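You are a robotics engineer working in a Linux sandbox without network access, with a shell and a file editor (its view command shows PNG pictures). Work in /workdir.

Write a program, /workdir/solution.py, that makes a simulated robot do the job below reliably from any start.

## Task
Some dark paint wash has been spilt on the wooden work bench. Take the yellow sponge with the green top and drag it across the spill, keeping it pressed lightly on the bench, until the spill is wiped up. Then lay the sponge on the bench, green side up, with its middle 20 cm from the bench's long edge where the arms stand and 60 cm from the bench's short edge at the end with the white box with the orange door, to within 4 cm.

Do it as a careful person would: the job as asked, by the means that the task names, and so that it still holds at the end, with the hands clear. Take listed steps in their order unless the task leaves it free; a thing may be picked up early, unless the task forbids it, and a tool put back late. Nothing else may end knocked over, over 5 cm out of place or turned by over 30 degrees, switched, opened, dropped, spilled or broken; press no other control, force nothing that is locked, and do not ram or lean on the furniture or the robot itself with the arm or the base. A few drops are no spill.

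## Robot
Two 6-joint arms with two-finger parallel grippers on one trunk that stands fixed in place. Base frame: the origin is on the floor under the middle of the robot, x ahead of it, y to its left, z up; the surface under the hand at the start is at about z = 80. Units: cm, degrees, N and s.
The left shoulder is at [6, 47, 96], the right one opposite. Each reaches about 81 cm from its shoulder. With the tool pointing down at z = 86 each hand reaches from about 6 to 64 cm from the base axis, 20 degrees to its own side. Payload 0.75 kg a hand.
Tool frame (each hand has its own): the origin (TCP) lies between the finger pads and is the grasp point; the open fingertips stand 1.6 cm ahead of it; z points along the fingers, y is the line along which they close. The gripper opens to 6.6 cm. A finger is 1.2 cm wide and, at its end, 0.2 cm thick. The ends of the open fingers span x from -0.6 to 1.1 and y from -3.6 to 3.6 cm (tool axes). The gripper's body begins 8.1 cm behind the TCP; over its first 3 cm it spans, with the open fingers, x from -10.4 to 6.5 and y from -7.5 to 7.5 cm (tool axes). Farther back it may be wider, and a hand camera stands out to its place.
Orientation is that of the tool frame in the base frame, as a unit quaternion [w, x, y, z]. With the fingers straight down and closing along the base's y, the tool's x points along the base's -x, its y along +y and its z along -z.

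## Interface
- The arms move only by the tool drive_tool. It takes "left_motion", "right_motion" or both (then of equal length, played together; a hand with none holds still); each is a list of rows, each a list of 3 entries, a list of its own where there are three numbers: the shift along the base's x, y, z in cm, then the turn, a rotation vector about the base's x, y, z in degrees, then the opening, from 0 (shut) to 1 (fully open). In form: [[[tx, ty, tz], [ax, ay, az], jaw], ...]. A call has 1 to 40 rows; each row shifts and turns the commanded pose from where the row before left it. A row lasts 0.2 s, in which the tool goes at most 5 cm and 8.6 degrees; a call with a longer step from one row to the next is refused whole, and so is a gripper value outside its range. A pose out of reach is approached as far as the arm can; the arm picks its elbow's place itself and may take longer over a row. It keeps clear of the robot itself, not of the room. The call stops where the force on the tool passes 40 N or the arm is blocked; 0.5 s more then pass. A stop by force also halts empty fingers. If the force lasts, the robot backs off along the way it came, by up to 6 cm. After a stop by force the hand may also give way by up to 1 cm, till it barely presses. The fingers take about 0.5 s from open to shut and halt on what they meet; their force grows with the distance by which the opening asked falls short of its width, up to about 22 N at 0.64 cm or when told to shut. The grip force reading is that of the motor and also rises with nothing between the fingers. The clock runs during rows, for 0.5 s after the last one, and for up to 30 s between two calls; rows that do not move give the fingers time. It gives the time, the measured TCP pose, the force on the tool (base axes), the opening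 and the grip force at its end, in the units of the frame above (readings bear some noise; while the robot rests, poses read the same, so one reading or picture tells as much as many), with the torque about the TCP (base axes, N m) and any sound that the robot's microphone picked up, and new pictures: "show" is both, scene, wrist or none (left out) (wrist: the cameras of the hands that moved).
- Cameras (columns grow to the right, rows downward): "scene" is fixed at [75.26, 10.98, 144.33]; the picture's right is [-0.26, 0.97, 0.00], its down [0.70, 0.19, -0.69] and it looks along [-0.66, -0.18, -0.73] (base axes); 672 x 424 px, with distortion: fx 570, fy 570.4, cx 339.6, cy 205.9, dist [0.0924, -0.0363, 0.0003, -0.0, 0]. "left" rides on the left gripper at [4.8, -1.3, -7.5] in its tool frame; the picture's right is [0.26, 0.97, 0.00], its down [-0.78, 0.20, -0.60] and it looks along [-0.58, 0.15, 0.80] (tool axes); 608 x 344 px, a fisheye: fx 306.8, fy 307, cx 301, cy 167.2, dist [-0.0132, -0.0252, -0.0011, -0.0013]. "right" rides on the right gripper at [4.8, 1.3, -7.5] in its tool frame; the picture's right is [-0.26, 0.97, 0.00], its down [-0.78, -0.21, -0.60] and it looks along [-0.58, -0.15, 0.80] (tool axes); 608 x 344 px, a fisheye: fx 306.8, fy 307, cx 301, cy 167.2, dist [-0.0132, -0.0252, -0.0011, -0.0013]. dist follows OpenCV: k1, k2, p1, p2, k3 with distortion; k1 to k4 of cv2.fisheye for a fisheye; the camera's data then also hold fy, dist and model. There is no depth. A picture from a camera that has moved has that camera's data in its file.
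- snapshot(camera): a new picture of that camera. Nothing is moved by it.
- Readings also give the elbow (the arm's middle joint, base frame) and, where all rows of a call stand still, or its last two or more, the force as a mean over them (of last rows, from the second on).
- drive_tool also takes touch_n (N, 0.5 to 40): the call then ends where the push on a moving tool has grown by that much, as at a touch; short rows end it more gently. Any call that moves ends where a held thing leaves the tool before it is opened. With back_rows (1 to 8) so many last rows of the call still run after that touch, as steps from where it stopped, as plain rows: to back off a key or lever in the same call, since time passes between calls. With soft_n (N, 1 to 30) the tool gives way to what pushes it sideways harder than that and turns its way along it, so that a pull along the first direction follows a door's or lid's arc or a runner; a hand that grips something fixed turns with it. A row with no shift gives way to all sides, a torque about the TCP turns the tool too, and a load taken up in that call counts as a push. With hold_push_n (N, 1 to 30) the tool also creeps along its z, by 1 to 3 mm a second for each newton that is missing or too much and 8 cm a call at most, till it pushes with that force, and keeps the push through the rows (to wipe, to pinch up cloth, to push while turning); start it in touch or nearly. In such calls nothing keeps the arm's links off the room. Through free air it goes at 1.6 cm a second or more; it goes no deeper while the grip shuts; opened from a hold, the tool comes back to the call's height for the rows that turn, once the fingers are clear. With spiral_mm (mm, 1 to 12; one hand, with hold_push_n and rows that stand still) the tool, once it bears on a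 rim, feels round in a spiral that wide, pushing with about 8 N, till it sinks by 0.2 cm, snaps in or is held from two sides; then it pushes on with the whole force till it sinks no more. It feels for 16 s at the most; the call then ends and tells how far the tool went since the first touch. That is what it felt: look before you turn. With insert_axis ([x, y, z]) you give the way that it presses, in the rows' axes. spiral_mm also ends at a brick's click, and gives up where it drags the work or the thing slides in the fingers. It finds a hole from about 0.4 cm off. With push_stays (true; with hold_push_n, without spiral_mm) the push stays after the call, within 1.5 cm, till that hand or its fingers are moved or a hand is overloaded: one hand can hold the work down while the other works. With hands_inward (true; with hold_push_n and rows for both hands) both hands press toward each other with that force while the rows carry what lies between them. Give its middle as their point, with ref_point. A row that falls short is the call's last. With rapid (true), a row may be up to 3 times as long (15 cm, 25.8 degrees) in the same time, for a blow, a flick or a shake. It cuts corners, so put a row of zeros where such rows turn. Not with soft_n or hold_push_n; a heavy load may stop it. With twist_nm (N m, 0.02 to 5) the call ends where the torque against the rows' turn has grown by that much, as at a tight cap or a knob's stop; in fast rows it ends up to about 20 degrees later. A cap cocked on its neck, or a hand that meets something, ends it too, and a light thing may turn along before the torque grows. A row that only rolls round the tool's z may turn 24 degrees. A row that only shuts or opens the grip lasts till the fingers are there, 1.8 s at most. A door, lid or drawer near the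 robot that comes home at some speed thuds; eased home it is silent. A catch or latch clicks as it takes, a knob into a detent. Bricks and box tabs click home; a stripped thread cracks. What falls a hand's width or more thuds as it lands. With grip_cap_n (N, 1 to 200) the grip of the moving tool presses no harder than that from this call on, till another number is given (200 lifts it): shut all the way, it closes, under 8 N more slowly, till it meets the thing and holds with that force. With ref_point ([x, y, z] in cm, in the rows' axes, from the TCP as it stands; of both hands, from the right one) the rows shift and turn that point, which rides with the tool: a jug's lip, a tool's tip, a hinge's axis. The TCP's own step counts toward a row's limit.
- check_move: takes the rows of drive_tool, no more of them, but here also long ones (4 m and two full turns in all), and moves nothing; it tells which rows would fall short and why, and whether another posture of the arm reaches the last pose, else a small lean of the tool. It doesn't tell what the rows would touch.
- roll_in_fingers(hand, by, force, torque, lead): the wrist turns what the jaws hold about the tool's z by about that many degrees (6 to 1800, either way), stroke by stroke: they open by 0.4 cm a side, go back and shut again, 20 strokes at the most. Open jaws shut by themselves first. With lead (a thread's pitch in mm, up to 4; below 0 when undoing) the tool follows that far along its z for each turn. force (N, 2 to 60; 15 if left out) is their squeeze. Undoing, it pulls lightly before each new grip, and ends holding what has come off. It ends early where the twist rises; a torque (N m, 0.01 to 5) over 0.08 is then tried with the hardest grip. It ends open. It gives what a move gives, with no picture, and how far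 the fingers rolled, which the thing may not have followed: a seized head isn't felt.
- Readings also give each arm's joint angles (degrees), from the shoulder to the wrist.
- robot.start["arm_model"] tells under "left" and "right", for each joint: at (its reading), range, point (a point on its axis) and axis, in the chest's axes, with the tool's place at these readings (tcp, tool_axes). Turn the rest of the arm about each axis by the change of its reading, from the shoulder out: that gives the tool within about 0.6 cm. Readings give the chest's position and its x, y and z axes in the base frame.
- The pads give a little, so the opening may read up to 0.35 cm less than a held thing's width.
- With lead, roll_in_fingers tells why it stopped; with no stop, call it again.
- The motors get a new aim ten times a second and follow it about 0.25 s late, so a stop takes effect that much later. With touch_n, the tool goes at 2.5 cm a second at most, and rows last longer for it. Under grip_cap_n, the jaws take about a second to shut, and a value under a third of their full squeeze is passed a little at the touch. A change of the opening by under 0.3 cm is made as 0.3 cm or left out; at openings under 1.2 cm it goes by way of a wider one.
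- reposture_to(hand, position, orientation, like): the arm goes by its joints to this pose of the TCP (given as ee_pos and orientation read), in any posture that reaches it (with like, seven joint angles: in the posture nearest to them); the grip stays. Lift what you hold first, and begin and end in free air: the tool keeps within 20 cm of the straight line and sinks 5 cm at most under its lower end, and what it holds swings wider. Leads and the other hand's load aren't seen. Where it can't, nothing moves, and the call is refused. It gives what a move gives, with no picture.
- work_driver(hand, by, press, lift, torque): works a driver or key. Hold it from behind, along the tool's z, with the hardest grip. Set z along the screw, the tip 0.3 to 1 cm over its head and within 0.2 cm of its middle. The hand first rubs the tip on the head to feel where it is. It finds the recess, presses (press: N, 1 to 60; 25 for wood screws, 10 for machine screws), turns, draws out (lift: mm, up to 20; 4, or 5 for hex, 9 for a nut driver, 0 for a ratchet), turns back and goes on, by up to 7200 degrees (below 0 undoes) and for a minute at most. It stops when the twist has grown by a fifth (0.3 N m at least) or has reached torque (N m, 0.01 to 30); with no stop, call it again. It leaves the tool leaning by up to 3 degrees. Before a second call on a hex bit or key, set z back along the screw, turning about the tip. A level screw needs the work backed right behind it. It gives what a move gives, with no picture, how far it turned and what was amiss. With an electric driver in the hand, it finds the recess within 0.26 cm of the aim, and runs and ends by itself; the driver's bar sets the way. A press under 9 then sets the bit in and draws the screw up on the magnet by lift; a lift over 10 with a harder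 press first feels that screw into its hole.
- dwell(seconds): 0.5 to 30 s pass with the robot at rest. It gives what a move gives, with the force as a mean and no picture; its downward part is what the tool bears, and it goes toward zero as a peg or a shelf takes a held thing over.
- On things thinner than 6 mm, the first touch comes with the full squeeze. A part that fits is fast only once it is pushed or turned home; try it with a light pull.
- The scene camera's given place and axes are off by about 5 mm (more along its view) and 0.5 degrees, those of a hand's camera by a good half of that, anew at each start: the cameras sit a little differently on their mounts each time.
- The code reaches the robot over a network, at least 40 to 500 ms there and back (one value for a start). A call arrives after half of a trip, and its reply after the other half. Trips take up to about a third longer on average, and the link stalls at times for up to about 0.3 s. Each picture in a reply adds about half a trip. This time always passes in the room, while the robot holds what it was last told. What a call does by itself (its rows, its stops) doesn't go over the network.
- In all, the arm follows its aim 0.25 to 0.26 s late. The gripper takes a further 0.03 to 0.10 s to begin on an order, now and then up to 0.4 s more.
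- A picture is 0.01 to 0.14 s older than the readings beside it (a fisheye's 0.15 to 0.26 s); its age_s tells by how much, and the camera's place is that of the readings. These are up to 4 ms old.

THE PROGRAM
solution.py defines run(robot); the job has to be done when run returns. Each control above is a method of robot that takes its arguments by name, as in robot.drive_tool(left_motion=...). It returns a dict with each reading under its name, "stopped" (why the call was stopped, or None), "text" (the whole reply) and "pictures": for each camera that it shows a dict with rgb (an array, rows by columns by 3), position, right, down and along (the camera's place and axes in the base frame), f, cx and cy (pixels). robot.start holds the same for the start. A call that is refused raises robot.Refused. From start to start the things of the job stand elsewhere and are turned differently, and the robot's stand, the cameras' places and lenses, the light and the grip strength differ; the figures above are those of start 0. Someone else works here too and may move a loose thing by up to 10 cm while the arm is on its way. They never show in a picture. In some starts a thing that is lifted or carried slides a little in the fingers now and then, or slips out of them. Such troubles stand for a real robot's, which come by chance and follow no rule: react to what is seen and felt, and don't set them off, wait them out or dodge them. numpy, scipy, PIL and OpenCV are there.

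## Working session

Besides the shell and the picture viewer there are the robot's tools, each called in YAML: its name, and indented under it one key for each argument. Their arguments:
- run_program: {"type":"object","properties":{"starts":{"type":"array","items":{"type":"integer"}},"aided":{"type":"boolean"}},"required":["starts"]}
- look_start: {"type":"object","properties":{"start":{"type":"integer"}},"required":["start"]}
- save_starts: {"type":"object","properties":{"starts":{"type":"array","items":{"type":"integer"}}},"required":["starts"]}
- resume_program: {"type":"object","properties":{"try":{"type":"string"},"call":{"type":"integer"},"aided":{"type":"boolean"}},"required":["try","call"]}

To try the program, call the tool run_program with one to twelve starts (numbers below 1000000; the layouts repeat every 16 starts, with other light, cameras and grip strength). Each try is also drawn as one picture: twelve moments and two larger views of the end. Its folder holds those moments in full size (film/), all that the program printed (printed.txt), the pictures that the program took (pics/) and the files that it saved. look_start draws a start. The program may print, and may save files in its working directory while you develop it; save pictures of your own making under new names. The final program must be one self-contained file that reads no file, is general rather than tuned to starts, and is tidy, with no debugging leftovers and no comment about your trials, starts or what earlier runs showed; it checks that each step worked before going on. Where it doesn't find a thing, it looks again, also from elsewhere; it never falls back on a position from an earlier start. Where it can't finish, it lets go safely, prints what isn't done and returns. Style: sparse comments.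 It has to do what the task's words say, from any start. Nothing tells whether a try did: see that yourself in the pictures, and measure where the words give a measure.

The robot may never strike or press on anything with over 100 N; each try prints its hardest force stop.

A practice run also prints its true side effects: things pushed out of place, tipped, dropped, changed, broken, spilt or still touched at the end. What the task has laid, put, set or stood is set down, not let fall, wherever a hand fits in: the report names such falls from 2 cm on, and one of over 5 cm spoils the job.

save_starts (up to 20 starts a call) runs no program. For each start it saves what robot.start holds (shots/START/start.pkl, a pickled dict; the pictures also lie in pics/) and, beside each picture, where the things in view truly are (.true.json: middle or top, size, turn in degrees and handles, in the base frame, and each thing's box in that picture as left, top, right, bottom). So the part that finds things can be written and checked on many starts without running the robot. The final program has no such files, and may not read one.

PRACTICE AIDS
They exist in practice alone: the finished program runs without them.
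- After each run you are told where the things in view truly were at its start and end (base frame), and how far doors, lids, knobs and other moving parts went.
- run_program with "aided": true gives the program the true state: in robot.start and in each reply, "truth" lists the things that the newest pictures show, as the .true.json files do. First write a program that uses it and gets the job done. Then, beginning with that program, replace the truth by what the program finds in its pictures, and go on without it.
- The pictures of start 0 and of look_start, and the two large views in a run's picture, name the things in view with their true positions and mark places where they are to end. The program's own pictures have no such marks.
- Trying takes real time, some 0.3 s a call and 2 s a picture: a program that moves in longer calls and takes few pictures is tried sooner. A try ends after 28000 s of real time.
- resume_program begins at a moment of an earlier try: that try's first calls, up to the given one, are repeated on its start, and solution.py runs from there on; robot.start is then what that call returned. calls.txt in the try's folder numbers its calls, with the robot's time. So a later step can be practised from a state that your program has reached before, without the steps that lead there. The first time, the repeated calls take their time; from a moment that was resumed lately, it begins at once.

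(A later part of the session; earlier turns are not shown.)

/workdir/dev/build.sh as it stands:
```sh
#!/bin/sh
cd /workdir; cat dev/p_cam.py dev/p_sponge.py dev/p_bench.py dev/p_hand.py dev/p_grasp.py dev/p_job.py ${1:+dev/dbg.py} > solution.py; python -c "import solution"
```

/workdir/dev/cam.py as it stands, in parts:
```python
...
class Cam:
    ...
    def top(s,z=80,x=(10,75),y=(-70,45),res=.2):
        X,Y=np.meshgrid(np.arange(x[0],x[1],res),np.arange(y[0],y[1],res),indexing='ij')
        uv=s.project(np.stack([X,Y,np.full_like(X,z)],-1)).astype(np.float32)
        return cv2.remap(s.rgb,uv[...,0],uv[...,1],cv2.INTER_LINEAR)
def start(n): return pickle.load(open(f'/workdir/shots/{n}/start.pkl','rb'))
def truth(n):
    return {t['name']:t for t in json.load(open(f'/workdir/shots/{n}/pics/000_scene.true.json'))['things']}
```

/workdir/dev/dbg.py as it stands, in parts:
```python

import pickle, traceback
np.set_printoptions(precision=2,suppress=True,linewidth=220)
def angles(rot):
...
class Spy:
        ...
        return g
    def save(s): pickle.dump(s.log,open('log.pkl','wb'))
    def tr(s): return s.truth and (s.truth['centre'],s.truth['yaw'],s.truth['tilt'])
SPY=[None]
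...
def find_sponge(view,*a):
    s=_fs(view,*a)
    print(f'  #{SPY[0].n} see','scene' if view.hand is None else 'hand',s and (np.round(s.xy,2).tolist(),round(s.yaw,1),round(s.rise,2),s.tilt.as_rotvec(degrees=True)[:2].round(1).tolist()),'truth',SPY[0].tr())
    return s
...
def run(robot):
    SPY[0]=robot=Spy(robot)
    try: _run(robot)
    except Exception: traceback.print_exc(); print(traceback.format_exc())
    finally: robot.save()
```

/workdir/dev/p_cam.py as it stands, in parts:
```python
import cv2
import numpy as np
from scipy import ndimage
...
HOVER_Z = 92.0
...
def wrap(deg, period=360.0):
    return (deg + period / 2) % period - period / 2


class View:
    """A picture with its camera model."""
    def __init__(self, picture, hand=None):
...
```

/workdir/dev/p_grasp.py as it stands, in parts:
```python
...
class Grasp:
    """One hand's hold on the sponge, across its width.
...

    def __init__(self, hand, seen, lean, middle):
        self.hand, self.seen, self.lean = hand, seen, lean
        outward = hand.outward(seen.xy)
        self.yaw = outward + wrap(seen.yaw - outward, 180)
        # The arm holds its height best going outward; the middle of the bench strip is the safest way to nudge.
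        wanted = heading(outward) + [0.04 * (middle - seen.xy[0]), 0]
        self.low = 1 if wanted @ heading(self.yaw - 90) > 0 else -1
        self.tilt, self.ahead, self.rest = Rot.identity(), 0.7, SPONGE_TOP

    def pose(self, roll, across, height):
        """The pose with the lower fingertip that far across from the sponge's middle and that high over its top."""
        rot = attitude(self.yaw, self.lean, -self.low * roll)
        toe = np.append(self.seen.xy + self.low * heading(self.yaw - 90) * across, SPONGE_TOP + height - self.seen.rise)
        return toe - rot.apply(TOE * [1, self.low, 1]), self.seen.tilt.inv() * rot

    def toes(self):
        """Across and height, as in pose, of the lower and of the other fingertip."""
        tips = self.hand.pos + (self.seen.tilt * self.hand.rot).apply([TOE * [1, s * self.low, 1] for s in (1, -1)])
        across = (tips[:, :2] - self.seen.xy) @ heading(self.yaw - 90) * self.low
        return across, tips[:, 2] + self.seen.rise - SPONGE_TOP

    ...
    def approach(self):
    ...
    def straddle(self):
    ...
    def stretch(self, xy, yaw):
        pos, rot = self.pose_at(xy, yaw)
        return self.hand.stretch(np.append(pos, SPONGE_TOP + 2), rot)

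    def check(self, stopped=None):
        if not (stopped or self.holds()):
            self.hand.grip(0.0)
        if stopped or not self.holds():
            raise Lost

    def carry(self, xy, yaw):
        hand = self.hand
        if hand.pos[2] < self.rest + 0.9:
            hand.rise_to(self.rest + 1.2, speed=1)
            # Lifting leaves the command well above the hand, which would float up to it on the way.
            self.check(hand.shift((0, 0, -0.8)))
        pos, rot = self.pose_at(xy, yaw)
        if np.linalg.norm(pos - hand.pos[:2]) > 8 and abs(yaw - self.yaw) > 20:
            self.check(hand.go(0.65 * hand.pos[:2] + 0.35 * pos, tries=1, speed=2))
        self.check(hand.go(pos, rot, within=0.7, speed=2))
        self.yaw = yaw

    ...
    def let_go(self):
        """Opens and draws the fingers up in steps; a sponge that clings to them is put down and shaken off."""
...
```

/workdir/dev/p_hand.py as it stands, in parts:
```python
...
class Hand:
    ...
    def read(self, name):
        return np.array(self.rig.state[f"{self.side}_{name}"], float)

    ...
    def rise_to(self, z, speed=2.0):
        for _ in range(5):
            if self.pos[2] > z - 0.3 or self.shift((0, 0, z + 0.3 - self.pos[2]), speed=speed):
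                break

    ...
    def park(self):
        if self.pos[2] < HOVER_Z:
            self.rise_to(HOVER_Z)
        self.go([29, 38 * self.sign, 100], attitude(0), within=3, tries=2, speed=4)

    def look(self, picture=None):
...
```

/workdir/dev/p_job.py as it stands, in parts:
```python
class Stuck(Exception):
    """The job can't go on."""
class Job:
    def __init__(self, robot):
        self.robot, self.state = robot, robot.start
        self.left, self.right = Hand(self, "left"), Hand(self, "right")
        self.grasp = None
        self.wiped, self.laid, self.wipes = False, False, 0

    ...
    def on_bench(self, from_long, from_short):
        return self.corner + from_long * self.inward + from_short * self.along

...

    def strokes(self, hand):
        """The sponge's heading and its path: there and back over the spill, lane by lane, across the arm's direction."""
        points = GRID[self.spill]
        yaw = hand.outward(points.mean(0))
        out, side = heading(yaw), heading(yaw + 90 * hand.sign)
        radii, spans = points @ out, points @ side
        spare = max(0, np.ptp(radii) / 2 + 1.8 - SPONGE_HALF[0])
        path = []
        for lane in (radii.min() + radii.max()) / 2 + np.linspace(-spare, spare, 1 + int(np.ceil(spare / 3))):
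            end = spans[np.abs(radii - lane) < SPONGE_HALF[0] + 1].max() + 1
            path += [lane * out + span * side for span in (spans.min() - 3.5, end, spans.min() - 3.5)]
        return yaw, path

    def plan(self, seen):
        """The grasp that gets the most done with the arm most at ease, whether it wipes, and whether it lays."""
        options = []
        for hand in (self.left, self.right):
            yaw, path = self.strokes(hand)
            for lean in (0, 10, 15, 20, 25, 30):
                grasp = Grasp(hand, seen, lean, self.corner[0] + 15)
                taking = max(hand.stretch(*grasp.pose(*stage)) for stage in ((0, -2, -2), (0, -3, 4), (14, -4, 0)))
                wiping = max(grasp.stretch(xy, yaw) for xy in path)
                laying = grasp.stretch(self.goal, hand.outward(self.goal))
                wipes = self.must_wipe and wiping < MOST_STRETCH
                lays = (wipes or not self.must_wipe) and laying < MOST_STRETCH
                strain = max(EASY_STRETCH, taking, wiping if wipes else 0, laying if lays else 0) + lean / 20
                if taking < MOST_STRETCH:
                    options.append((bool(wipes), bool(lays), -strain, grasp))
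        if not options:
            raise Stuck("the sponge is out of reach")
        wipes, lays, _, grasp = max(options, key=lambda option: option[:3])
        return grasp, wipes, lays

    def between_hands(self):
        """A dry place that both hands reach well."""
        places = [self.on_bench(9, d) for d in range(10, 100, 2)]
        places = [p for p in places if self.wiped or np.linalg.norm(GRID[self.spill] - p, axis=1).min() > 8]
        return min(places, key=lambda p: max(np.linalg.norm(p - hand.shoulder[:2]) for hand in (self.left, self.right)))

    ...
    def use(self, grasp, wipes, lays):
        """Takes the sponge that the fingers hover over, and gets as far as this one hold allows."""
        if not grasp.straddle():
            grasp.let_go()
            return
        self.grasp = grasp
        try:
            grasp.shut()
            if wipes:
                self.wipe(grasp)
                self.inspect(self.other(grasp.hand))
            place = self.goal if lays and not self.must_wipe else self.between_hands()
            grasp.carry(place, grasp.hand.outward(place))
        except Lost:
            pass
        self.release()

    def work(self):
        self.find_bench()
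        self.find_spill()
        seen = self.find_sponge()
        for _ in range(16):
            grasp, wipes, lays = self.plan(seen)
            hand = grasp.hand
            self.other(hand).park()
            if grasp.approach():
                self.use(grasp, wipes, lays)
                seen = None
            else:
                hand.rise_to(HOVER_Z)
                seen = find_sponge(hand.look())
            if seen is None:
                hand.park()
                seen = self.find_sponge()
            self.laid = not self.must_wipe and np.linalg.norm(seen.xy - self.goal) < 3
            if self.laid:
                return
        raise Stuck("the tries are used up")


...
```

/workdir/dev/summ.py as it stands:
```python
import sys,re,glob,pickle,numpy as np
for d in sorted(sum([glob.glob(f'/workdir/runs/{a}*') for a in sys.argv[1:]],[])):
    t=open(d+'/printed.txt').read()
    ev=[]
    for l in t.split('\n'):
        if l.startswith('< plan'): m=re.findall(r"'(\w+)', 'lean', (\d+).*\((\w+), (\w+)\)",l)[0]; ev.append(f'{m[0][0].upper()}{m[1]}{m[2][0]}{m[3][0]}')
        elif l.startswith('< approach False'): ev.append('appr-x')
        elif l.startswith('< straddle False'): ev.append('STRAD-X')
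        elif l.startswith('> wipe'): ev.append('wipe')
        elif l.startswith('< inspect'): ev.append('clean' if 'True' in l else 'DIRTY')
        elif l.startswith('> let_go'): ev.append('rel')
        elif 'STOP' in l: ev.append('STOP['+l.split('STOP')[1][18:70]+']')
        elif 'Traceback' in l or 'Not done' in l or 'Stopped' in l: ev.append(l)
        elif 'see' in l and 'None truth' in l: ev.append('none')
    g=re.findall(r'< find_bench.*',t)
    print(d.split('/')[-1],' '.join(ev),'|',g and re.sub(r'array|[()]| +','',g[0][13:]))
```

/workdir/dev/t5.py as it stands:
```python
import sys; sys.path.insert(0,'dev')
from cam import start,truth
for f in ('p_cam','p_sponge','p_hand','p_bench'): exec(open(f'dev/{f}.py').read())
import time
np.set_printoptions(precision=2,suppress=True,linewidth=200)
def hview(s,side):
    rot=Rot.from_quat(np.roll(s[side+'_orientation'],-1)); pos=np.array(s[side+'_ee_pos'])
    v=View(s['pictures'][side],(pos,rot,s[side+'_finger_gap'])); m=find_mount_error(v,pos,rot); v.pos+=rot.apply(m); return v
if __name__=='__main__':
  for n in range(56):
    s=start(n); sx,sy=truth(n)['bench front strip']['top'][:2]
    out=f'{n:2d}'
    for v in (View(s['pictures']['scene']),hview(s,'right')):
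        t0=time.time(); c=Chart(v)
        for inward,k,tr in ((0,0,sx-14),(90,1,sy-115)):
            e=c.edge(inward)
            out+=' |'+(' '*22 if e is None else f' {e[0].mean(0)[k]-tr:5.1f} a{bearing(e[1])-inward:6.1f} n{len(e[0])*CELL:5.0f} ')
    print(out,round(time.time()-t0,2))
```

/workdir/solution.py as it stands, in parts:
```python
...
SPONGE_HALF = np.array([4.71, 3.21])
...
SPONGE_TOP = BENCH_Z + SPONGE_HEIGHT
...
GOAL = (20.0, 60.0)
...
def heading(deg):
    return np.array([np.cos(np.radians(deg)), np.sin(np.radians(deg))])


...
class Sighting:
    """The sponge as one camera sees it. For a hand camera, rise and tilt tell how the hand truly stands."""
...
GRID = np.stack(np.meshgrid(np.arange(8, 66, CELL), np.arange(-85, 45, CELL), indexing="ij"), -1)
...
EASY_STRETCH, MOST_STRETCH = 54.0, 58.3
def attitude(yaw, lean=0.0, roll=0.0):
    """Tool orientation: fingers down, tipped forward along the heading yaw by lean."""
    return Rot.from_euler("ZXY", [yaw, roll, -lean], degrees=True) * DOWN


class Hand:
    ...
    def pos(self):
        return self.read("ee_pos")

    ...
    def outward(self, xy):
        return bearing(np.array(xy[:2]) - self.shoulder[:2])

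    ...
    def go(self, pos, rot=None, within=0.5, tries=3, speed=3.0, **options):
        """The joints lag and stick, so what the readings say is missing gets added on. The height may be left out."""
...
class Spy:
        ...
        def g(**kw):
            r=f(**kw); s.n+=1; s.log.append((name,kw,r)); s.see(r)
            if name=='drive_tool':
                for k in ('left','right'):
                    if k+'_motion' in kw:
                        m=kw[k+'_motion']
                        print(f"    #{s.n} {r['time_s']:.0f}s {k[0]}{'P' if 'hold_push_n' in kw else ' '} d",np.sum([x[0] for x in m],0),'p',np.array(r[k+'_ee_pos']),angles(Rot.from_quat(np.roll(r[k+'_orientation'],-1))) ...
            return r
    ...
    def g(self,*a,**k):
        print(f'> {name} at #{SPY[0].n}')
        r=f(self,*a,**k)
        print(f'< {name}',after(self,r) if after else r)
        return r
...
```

View /workdir/dev/m.jpg

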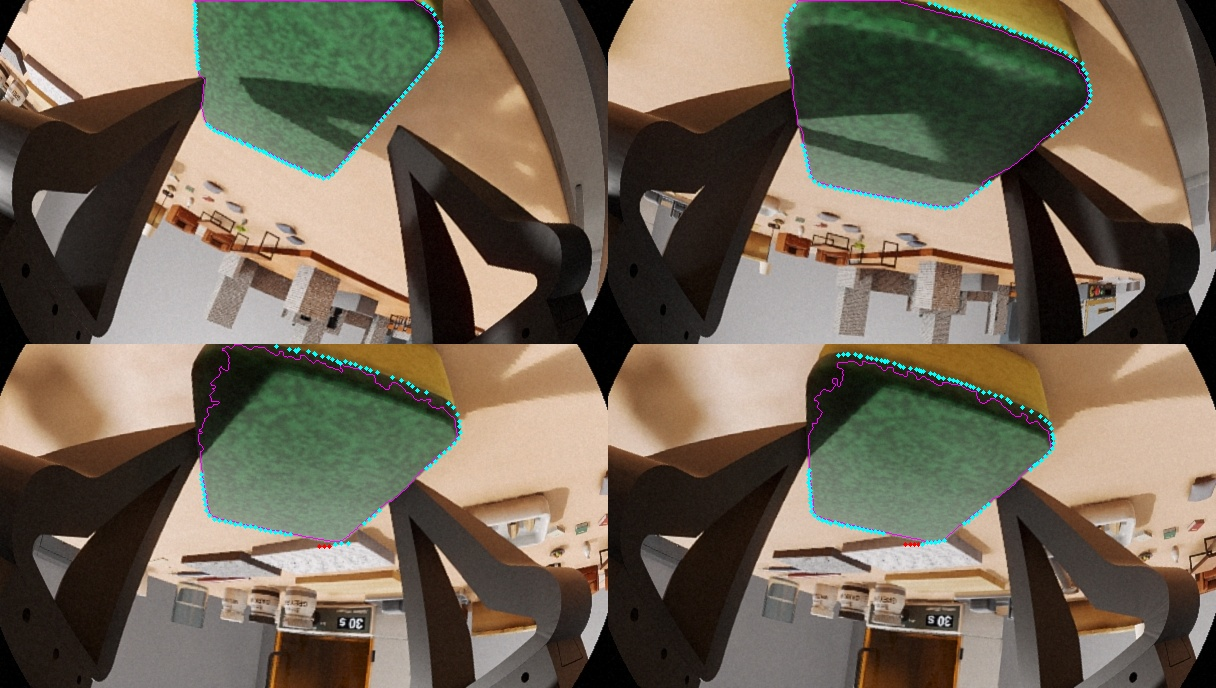

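```bash
cd /workdir; cat > dev/t12.py <<'EOF'
exec(open('dev/t5.py').read().split("if __name__")[0])
E=[]
for n in range(56):
    s=start(n); T=truth(n); sx,sy=T['bench front strip']['top'][:2]
    v=View(s['pictures']['scene']); f=find_sponge(v)
    sp=T.get('sponge'); c=sp and np.array(sp.get('centre',sp.get('top'))[:2])
    if n<16 and sp: print(n,'sponge',c,sp.get('yaw'),'edge dist',round(c[0]-sx+14,1),'to spill',np.linalg.norm(c-[sx+3.5,sy-72.5]).round(1),'to goal',np.linalg.norm(c-[sx+6,sy-55]).round(1))
    if f is None or sp is None: print(n,'none',f,sp and c); continue
    E.append([*(f.xy-c),wrap(f.yaw-sp['yaw'],180)])
E=np.array(E); print(len(E),np.abs(E).max(0),E.std(0))
EOF
python dev/t12.py
```

```text
0 sponge [39.5  5.1] 42.0 edge dist 18.5 to spill 17.6 to goal 1.5
1 sponge [44.  13.4] -113.0 edge dist 23.0 to spill 16.8 to goal 3.4
2 sponge [41.4 17.6] -86.0 edge dist 20.4 to spill 20.3 to goal 2.6
3 sponge [37.5 16.8] -11.0 edge dist 16.5 to spill 24.3 to goal 7.6
4 sponge [29.6  5.1] 39.0 edge dist 8.6 to spill 19.7 to goal 11.4
5 sponge [39.2  5.1] 52.0 edge dist 18.2 to spill 12.6 to goal 5.2
6 sponge [29.3 25.5] -130.0 edge dist 8.3 to spill 29.5 to goal 15.7
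7 sponge [30.7 -1. ] 15.0 edge dist 4.7 to spill 17.2 to goal 16.4
8 sponge [45.3 21.7] 99.0 edge dist 19.3 to spill 24.3 to goal 6.7
9 sponge [26.7 18. ] -158.0 edge dist 5.7 to spill 28.1 to goal 16.4
10 sponge [28.7  5.8] 12.0 edge dist 7.7 to spill 20.8 to goal 12.3
11 sponge [29.4 13.6] -8.0 edge dist 8.4 to spill 23.0 to goal 12.1
12 sponge [41. 13.] -26.0 edge dist 20.0 to spill 20.7 to goal 3.0
13 sponge [36.6 12.4] -44.0 edge dist 15.6 to spill 20.0 to goal 5.0
14 sponge [44.  10.3] -164.0 edge dist 23.0 to spill 18.6 to goal 3.0
15 sponge [34.5 11.6] -10.0 edge dist 13.5 to spill 19.5 to goal 6.7
56 [1.58 1.71 0.82] [0.51 0.47 0.38]
```

```bash
cd /workdir; python - <<'EOF'
import re
s=open('dev/p_grasp.py').read()
s=s.replace('''        """The pose with the lower fingertip that far across from the sponge's middle and that high over its top."""
        rot = attitude(self.yaw, self.lean, -self.low * roll)
        toe = np.append(self.seen.xy + self.low * heading(self.yaw - 90) * across, SPONGE_TOP + height - self.seen.rise)
''','''        """The pose with the lower fingertip that far across from the sponge's middle and that high over its top.

        From high up the hand comes in along its fingers, which keeps the sponge in its camera's view.
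        """
        rot = attitude(self.yaw, self.lean, -self.low * roll)
        back = max(height - 1, 0) * np.tan(np.radians(self.lean))
        xy = self.seen.xy + self.low * across * heading(self.yaw - 90) - back * heading(self.yaw)
        toe = np.append(xy, SPONGE_TOP + height - self.seen.rise)
''')
s=s.replace('''        self.check(hand.go(pos, rot, within=0.7, speed=2))
''','''        self.check(hand.go([*pos, min(hand.pos[2], self.rest + 1.5)], rot, within=0.7, speed=2))
''')
open('dev/p_grasp.py','w').write(s)

s=open('dev/p_job.py').read()
a=s.index('    def strokes'); b=s.index('    def between_hands')
s=s[:a]+'''    def strokes(self, hand):
        """The sponge's heading and its path: to and fro across the arm's direction, over every lane twice."""
        points = GRID[self.spill]
        yaw = hand.outward(points.mean(0))
        out, side = heading(yaw), heading(yaw + 90 * hand.sign)
        radii, spans = points @ out, points @ side
        spare = max(0, np.ptp(radii) / 2 + 1.8 - SPONGE_HALF[0])
        lanes = (radii.min() + radii.max()) / 2 + np.linspace(-spare, spare, 1 + int(np.ceil(spare / 3)))
        path = []
        for k, lane in enumerate([*lanes, *lanes]):
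            near = spans[np.abs(radii - lane) < SPONGE_HALF[0] + 1]
            path += [lane * out + span * side for span in (near.min() - 3, near.max() + 1.5)[::-1 if k % 2 else 1]]
        return yaw, path

    def plan(self, seen):
        """The grasp that gets the most done with the arm most at ease, whether it wipes, and whether it lays."""
        options = []
        for hand in (self.left, self.right):
            yaw, path = self.strokes(hand)
            for lean in (0, 10, 15, 20, 25, 30, 35):
                grasp = Grasp(hand, seen, lean, self.corner[0] + 15)
                taking = max(hand.stretch(*grasp.pose(*stage)) for stage in ((0, -2, -2), (0, -3, 8), (14, -4, 1)))
                wiping = max(grasp.stretch(xy, yaw) for xy in path)
                laying = grasp.stretch(self.goal, hand.outward(self.goal))
                wipes = self.must_wipe and wiping < MOST_STRETCH
                lays = (wipes or not self.must_wipe) and laying < MOST_STRETCH
                cost = max(EASY_STRETCH, taking, wiping if wipes else 0, laying if lays else 0)
                cost += lean / 20 + 3 * (lean > 30) - 6 * wipes - 6 * lays
                cost += sum(1 + 2 * (abs(miss.lean - lean) < 8) for miss in self.misses if miss.hand is hand)
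                if taking < MOST_STRETCH:
                    options.append((cost, grasp, bool(wipes), bool(lays)))
        if not options:
            raise Stuck("the sponge is out of reach")
        return min(options, key=lambda option: option[0])[1:]

'''+s[b:]
s=s.replace("        self.grasp = None\n        self.wiped","        self.grasp, self.misses = None, []\n        self.wiped")
open('dev/p_job.py','w').write(s)
EOF
sh dev/build.sh; cat > dev/t13.py <<'EOF'
import sys; sys.path.insert(0,'dev'); sys.path.insert(0,'.')
from cam import start,truth
from solution import *
class R: pass
n=int(sys.argv[1]); R.start=start(n); sx,sy=truth(n)['bench front strip']['top'][:2]
j=Job(R); j.corner=np.array([sx-14,sy-115.]); j.inward=np.array([1.,0]); j.along=np.array([0,1.]); j.goal=j.on_bench(*GOAL)
j.spill=np.linalg.norm(GRID-j.goal-[-2.5,-17.5],axis=-1)<4.3
print(j.left.shoulder,j.right.shoulder,j.goal)
for y in range(35,-16,-10):
    row=f'{y:4d} '
    for x in np.arange(sx-11,sx+20,6):
        row+=f'|{x:.0f} '
        for yaw in (0,45,90,135):
            try: g,w,l=j.plan(Sighting([x,y,yaw,0,0,0])); row+=f'{g.hand.side[0]}{g.lean:<2d}{"*" if w and l else "w" if w else "-"} '
            except Stuck: row+='XXXX '
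    print(row)
EOF
python dev/t13.py 7; python dev/t13.py 8; python dev/t13.py 3
```

```text
[ 5.98 47.02 95.99] [  5.98 -46.98  95.99] [46.  5.]
  35 |29 l0 - l0 - l0 - l0 - |35 l0 - l0 - l0 - l0 - |41 l0 - l0 - l0 - l0 - |47 l0 - l0 - l0 - l0 - |53 l0 - l0 - l0 - l0 - |59 l10- l15- l20- l10- 
  25 |29 l0 - l0 - l0 - l0 - |35 l0 - l0 - l0 - l0 - |41 l0 - l0 - l0 - l0 - |47 l0 - l0 - l0 - l0 - |53 l10- l10- l10- l10- |59 l15- l30- l30- l25- 
  15 |29 l0 - r30* r30* l0 - |35 l0 - r35* l0 - l0 - |41 l0 - l0 - l0 - l0 - |47 l10- l0 - l10- l10- |53 l15- l25- l25- l20- |59 l30- XXXX l35- l30- 
   5 |29 r30* r30* r30* r30* |35 r30* r30* r30* l0 - |41 r35* r30* r30* l10- |47 l30- r30* l25- l20- |53 l30- XXXX l30- l30- |59 XXXX XXXX XXXX l35- 
  -5 |29 r30* r30* r30* r30* |35 r30* r30* r30* r30* |41 r30* r30* r30* r25* |47 r30* r30* r30* l30- |53 r30* r30* r30* XXXX |59 XXXX r35* XXXX XXXX 
 -15 |29 r30* r25* r30* r30* |35 r30* r25* r30* r30* |41 r30* r30* r30* r30* |47 r30* r30* r30* r30* |53 r30* r30* r30* r25* |59 r30* r30* r35* XXXX 
[ 6.01 46.99 95.98] [  6.01 -47.01  95.98] [46. 15.]
  35 |29 l0 - l30* l20* l20* |35 l25* l30* l30* l25* |41 l25* l30* l30* l25* |47 l30* l30* l30* l30* |53 l30* l30* l30* l30* |59 l30* l30* l25* l30* 
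  25 |29 l30* l30* l30* l20* |35 l30* l30* l30* l25* |41 l30* l30* l30* l30* |47 l30* l30* l30* l30* |53 l30* l30* l30* l30* |59 l30* l30* l30* l30* 
  15 |29 l30* l30* l30* l25* |35 l30* l30* l30* l25* |41 l30* l30* l30* l30* |47 l30* l30* l30* l30* |53 l30* l25* l30* l30* |59 l30* XXXX l35* l30* 
   5 |29 l30* l30* l30* l30* |35 l30* l30* l30* l30* |41 l30* l20* l30* l30* |47 l30* r30w l30* l30* |53 l30* XXXX l30* l30* |59 XXXX XXXX XXXX l35* 
  -5 |29 l30* l30* l30* l30* |35 l30* r20w l30* l30* |41 r20w r20w l30* l30* |47 r30w r20w r25w l30* |53 r30w r30w r30w XXXX |59 XXXX r35w XXXX XXXX 
 -15 |29 r20w r20w l30* l30* |35 r20w r20w r20w r20w |41 r20w r20w r20w r20w |47 r20w r20w r20w r20w |53 r20w r20w r25w r25w |59 r30w r30w r35w XXXX 
[ 6.01 46.99 96.  ] [  6.01 -47.01  96.  ] [41. 10.]
  35 |24 l0 - XXXX l0 - l0 - |30 l20* l30* l30* l20* |36 l25* l30* l30* l25* |42 l25* l30* l30* l25* |48 l30* l30* l30* l30* |54 l30* l30* l30* l30* 
  25 |24 l25* l30* l25* l20* |30 l30* l30* l30* l20* |36 l30* l30* l30* l25* |42 l30* l30* l30* l30* |48 l30* l30* l30* l30* |54 l30* l30* l30* l30* 
  15 |24 l30* l30* l25* l25* |30 l30* l30* l30* l25* |36 l30* l30* l30* l25* |42 l30* l30* l30* l30* |48 l30* l30* l30* l30* |54 l30* XXXX l30* l30* 
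   5 |24 l30* l30* l30* l30* |30 l30* l30* l30* l30* |36 l30* l30* l30* l30* |42 l30* r30* l30* l30* |48 l30* r30* l30* l30* |54 l30* XXXX l35* l30* 
  -5 |24 l30* l30* l30* l30* |30 l30* l30* l30* l30* |36 r30* r30* l30* l30* |42 r30* r30* l30* l30* |48 r30* r30* r30* l30* |54 r30* r30* r35* XXXX 
 -15 |24 r30* r25* l30* r30* |30 r30* r25* r30* r30* |36 r30* r25* r30* r30* |42 r30* r30* r30* r30* |48 r30* r30* r30* r30* |54 r30* r30* r30* XXXX 
```

```bash
cd /workdir; python - <<'EOF'
s=open('dev/p_grasp.py').read()
a=s.index('    def __init__(self, hand, seen, lean, middle)'); b=s.index('    def pose(self')
s=s[:a]+'''    def __init__(self, hand, seen, lean, low):
        self.hand, self.seen, self.lean, self.low = hand, seen, lean, low
        outward = hand.outward(seen.xy)
        self.yaw = outward + wrap(seen.yaw - outward, 180)
        self.tilt, self.ahead, self.rest = Rot.identity(), 0.7, SPONGE_TOP

    @property
    def nudge(self):
        return self.low * heading(self.yaw - 90)

'''+s[b:]
s=s.replace("self.seen.xy + self.low * across * heading(self.yaw - 90) - back","self.seen.xy + across * self.nudge - back")
s=s.replace('''        across = (tips[:, :2] - self.seen.xy) @ heading(self.yaw - 90) * self.low
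        return across, tips[:, 2] + self.seen.rise - SPONGE_TOP''','''        return (tips[:, :2] - self.seen.xy) @ self.nudge, tips[:, 2] + self.seen.rise - SPONGE_TOP''')
open('dev/p_grasp.py','w').write(s)

s=open('dev/p_job.py').read()
s=s.replace('''            for lean in (0, 10, 15, 20, 25, 30, 35):
                grasp = Grasp(hand, seen, lean, self.corner[0] + 15)
''','''            # The arm holds its height best going outward; the middle of the free strip is the safest way to nudge.
            good_nudge = heading(hand.outward(seen.xy)) + [0.04 * (self.corner[0] + 15 - seen.xy[0]), 0]
            for lean, low in product((0, 10, 15, 20, 25, 30, 35), (1, -1)):
                grasp = Grasp(hand, seen, lean, low)
''')
s=s.replace("cost += lean / 20 + 3 * (lean > 30) - 6 * wipes - 6 * lays","cost += lean / 20 + 3 * (lean > 30) + 10 * (grasp.nudge @ good_nudge < 0) - 6 * wipes - 6 * lays")
s=s.replace('''        if not grasp.straddle():
            grasp.let_go()
''','''        if not grasp.straddle():
            self.misses.append(grasp)
            grasp.let_go()
''')
a=s.index('            if grasp.approach():'); b=s.index('            self.laid = not')
s=s[:a]+'''            if grasp.approach():
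                self.use(grasp, wipes, lays)
                hand.park()
                seen = self.find_sponge()
            else:
                seen = self.look_again(grasp, seen)
'''+s[b:]
s=s.replace('''    def work(self):''','''    def look_again(self, grasp, before):
        """After a broken-off approach: finds the sponge anew, and notes the grasp as a miss unless it was moved."""
        hand = grasp.hand
        hand.rise_to(HOVER_Z)
        seen = find_sponge(hand.look())
        if seen is None:
            hand.park()
            seen = self.find_sponge()
        if np.linalg.norm(seen.xy - before.xy) < 2:
            self.misses.append(grasp)
        return seen

    def work(self):''')
open('dev/p_job.py','w').write(s)
s=open('dev/p_cam.py').read()
s=s.replace("import cv2\n","from itertools import product\n\nimport cv2\n",1)
open('dev/p_cam.py','w').write(s)

s=open('dev/dbg.py').read()
s=s.replace("import pickle, traceback\n","import pickle, traceback, builtins\n_T=[]\ndef print(*a):\n    _T.append(' '.join(map(str,a)))\n    if _T[-1][:3] in ('The','Not','Sto','Tra'): builtins.print(*a)\n")
s=s.replace("def save(s): pickle.dump(s.log,open('log.pkl','wb'))","def save(s): pickle.dump(s.log,open('log.pkl','wb')); open('trace.txt','w').write('\\n'.join(_T))")
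s=s.replace("    SPY[0]=robot=Spy(robot)\n","    _T.clear(); SPY[0]=robot=Spy(robot)\n")
open('dev/dbg.py','w').write(s)
s=open('dev/summ.py').read()
s=s.replace("t=open(d+'/printed.txt').read()","t=open((glob.glob(d+'/trace.txt')+glob.glob(d+'/*/trace.txt')+[d+'/printed.txt'])[0]).read()")
open('dev/summ.py','w').write(s)
EOF
sh dev/build.sh; python dev/t13.py 7 | tail -6; python dev/t13.py 3 | tail -6; sh dev/build.sh dbg; du -sh runs; df -h /workdir | tail -1
```

```text
  35 |29 l0 - l0 - l0 - l0 - |35 l0 - l0 - l0 - l0 - |41 l0 - l0 - l0 - l0 - |47 l0 - l0 - l0 - l0 - |53 l0 - l0 - l0 - l0 - |59 l10- l15- l20- l10- 
  25 |29 l0 - l0 - l0 - l0 - |35 l0 - l0 - l0 - l0 - |41 l0 - l0 - l0 - l0 - |47 l0 - l0 - l0 - l0 - |53 l10- l10- l10- l10- |59 l15- l30- l30- l25- 
  15 |29 l0 - r30* r30* l0 - |35 l0 - r35* l0 - l0 - |41 l0 - l0 - l0 - l0 - |47 l10- l0 - l10- l10- |53 l15- l25- l25- l20- |59 l30- XXXX l35- l30- 
   5 |29 r30* r30* r30* r30* |35 r30* r30* r30* l0 - |41 r35* r30* r30* l10- |47 l30- r30* l25- l20- |53 l30- XXXX l30- l30- |59 XXXX XXXX XXXX l35- 
  -5 |29 r30* r30* r30* r30* |35 r30* r30* r30* r30* |41 r30* r30* r30* r25* |47 r30* r30* r30* l30- |53 r30* r30* r30* XXXX |59 XXXX r35* XXXX XXXX 
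 -15 |29 r30* r25* r30* r30* |35 r30* r25* r30* r30* |41 r30* r30* r30* r30* |47 r30* r30* r30* r30* |53 r30* r30* r30* r25* |59 r30* r30* r35* XXXX 
  35 |24 l0 - l30* l0 - l0 - |30 l20* l30* l30* l20* |36 l25* l30* l30* l25* |42 l25* l30* l30* l25* |48 l30* l30* l30* l30* |54 l30* l30* l30* l30* 
  25 |24 l25* l30* l25* l20* |30 l30* l30* l30* l20* |36 l30* l30* l30* l25* |42 l30* l30* l30* l30* |48 l30* l30* l30* l30* |54 l30* l30* l30* l30* 
  15 |24 l30* l30* l25* l25* |30 l30* l30* l30* l25* |36 l30* l30* l30* l25* |42 l30* l30* l30* l30* |48 l30* l30* l30* l30* |54 l30* XXXX l30* l30* 
   5 |24 l30* l30* l30* l30* |30 l30* l30* l30* l30* |36 l30* l30* l30* l30* |42 l30* r30* l30* l30* |48 l30* r30* l30* l30* |54 l30* XXXX l35* l30* 
  -5 |24 l30* l30* l30* l30* |30 l30* l30* l30* l30* |36 r30* r30* l30* l30* |42 r30* r30* l30* l30* |48 r30* r30* r30* l30* |54 r30* r30* r35* XXXX 
 -15 |24 r30* r25* l30* r30* |30 r30* r25* r30* r30* |36 r30* r25* r30* r30* |42 r30* r30* r30* r30* |48 r30* r30* r30* r30* |54 r30* r30* r30* XXXX 
520M	runs
/dev/vda        252G  2.1G   80G   3% /
```

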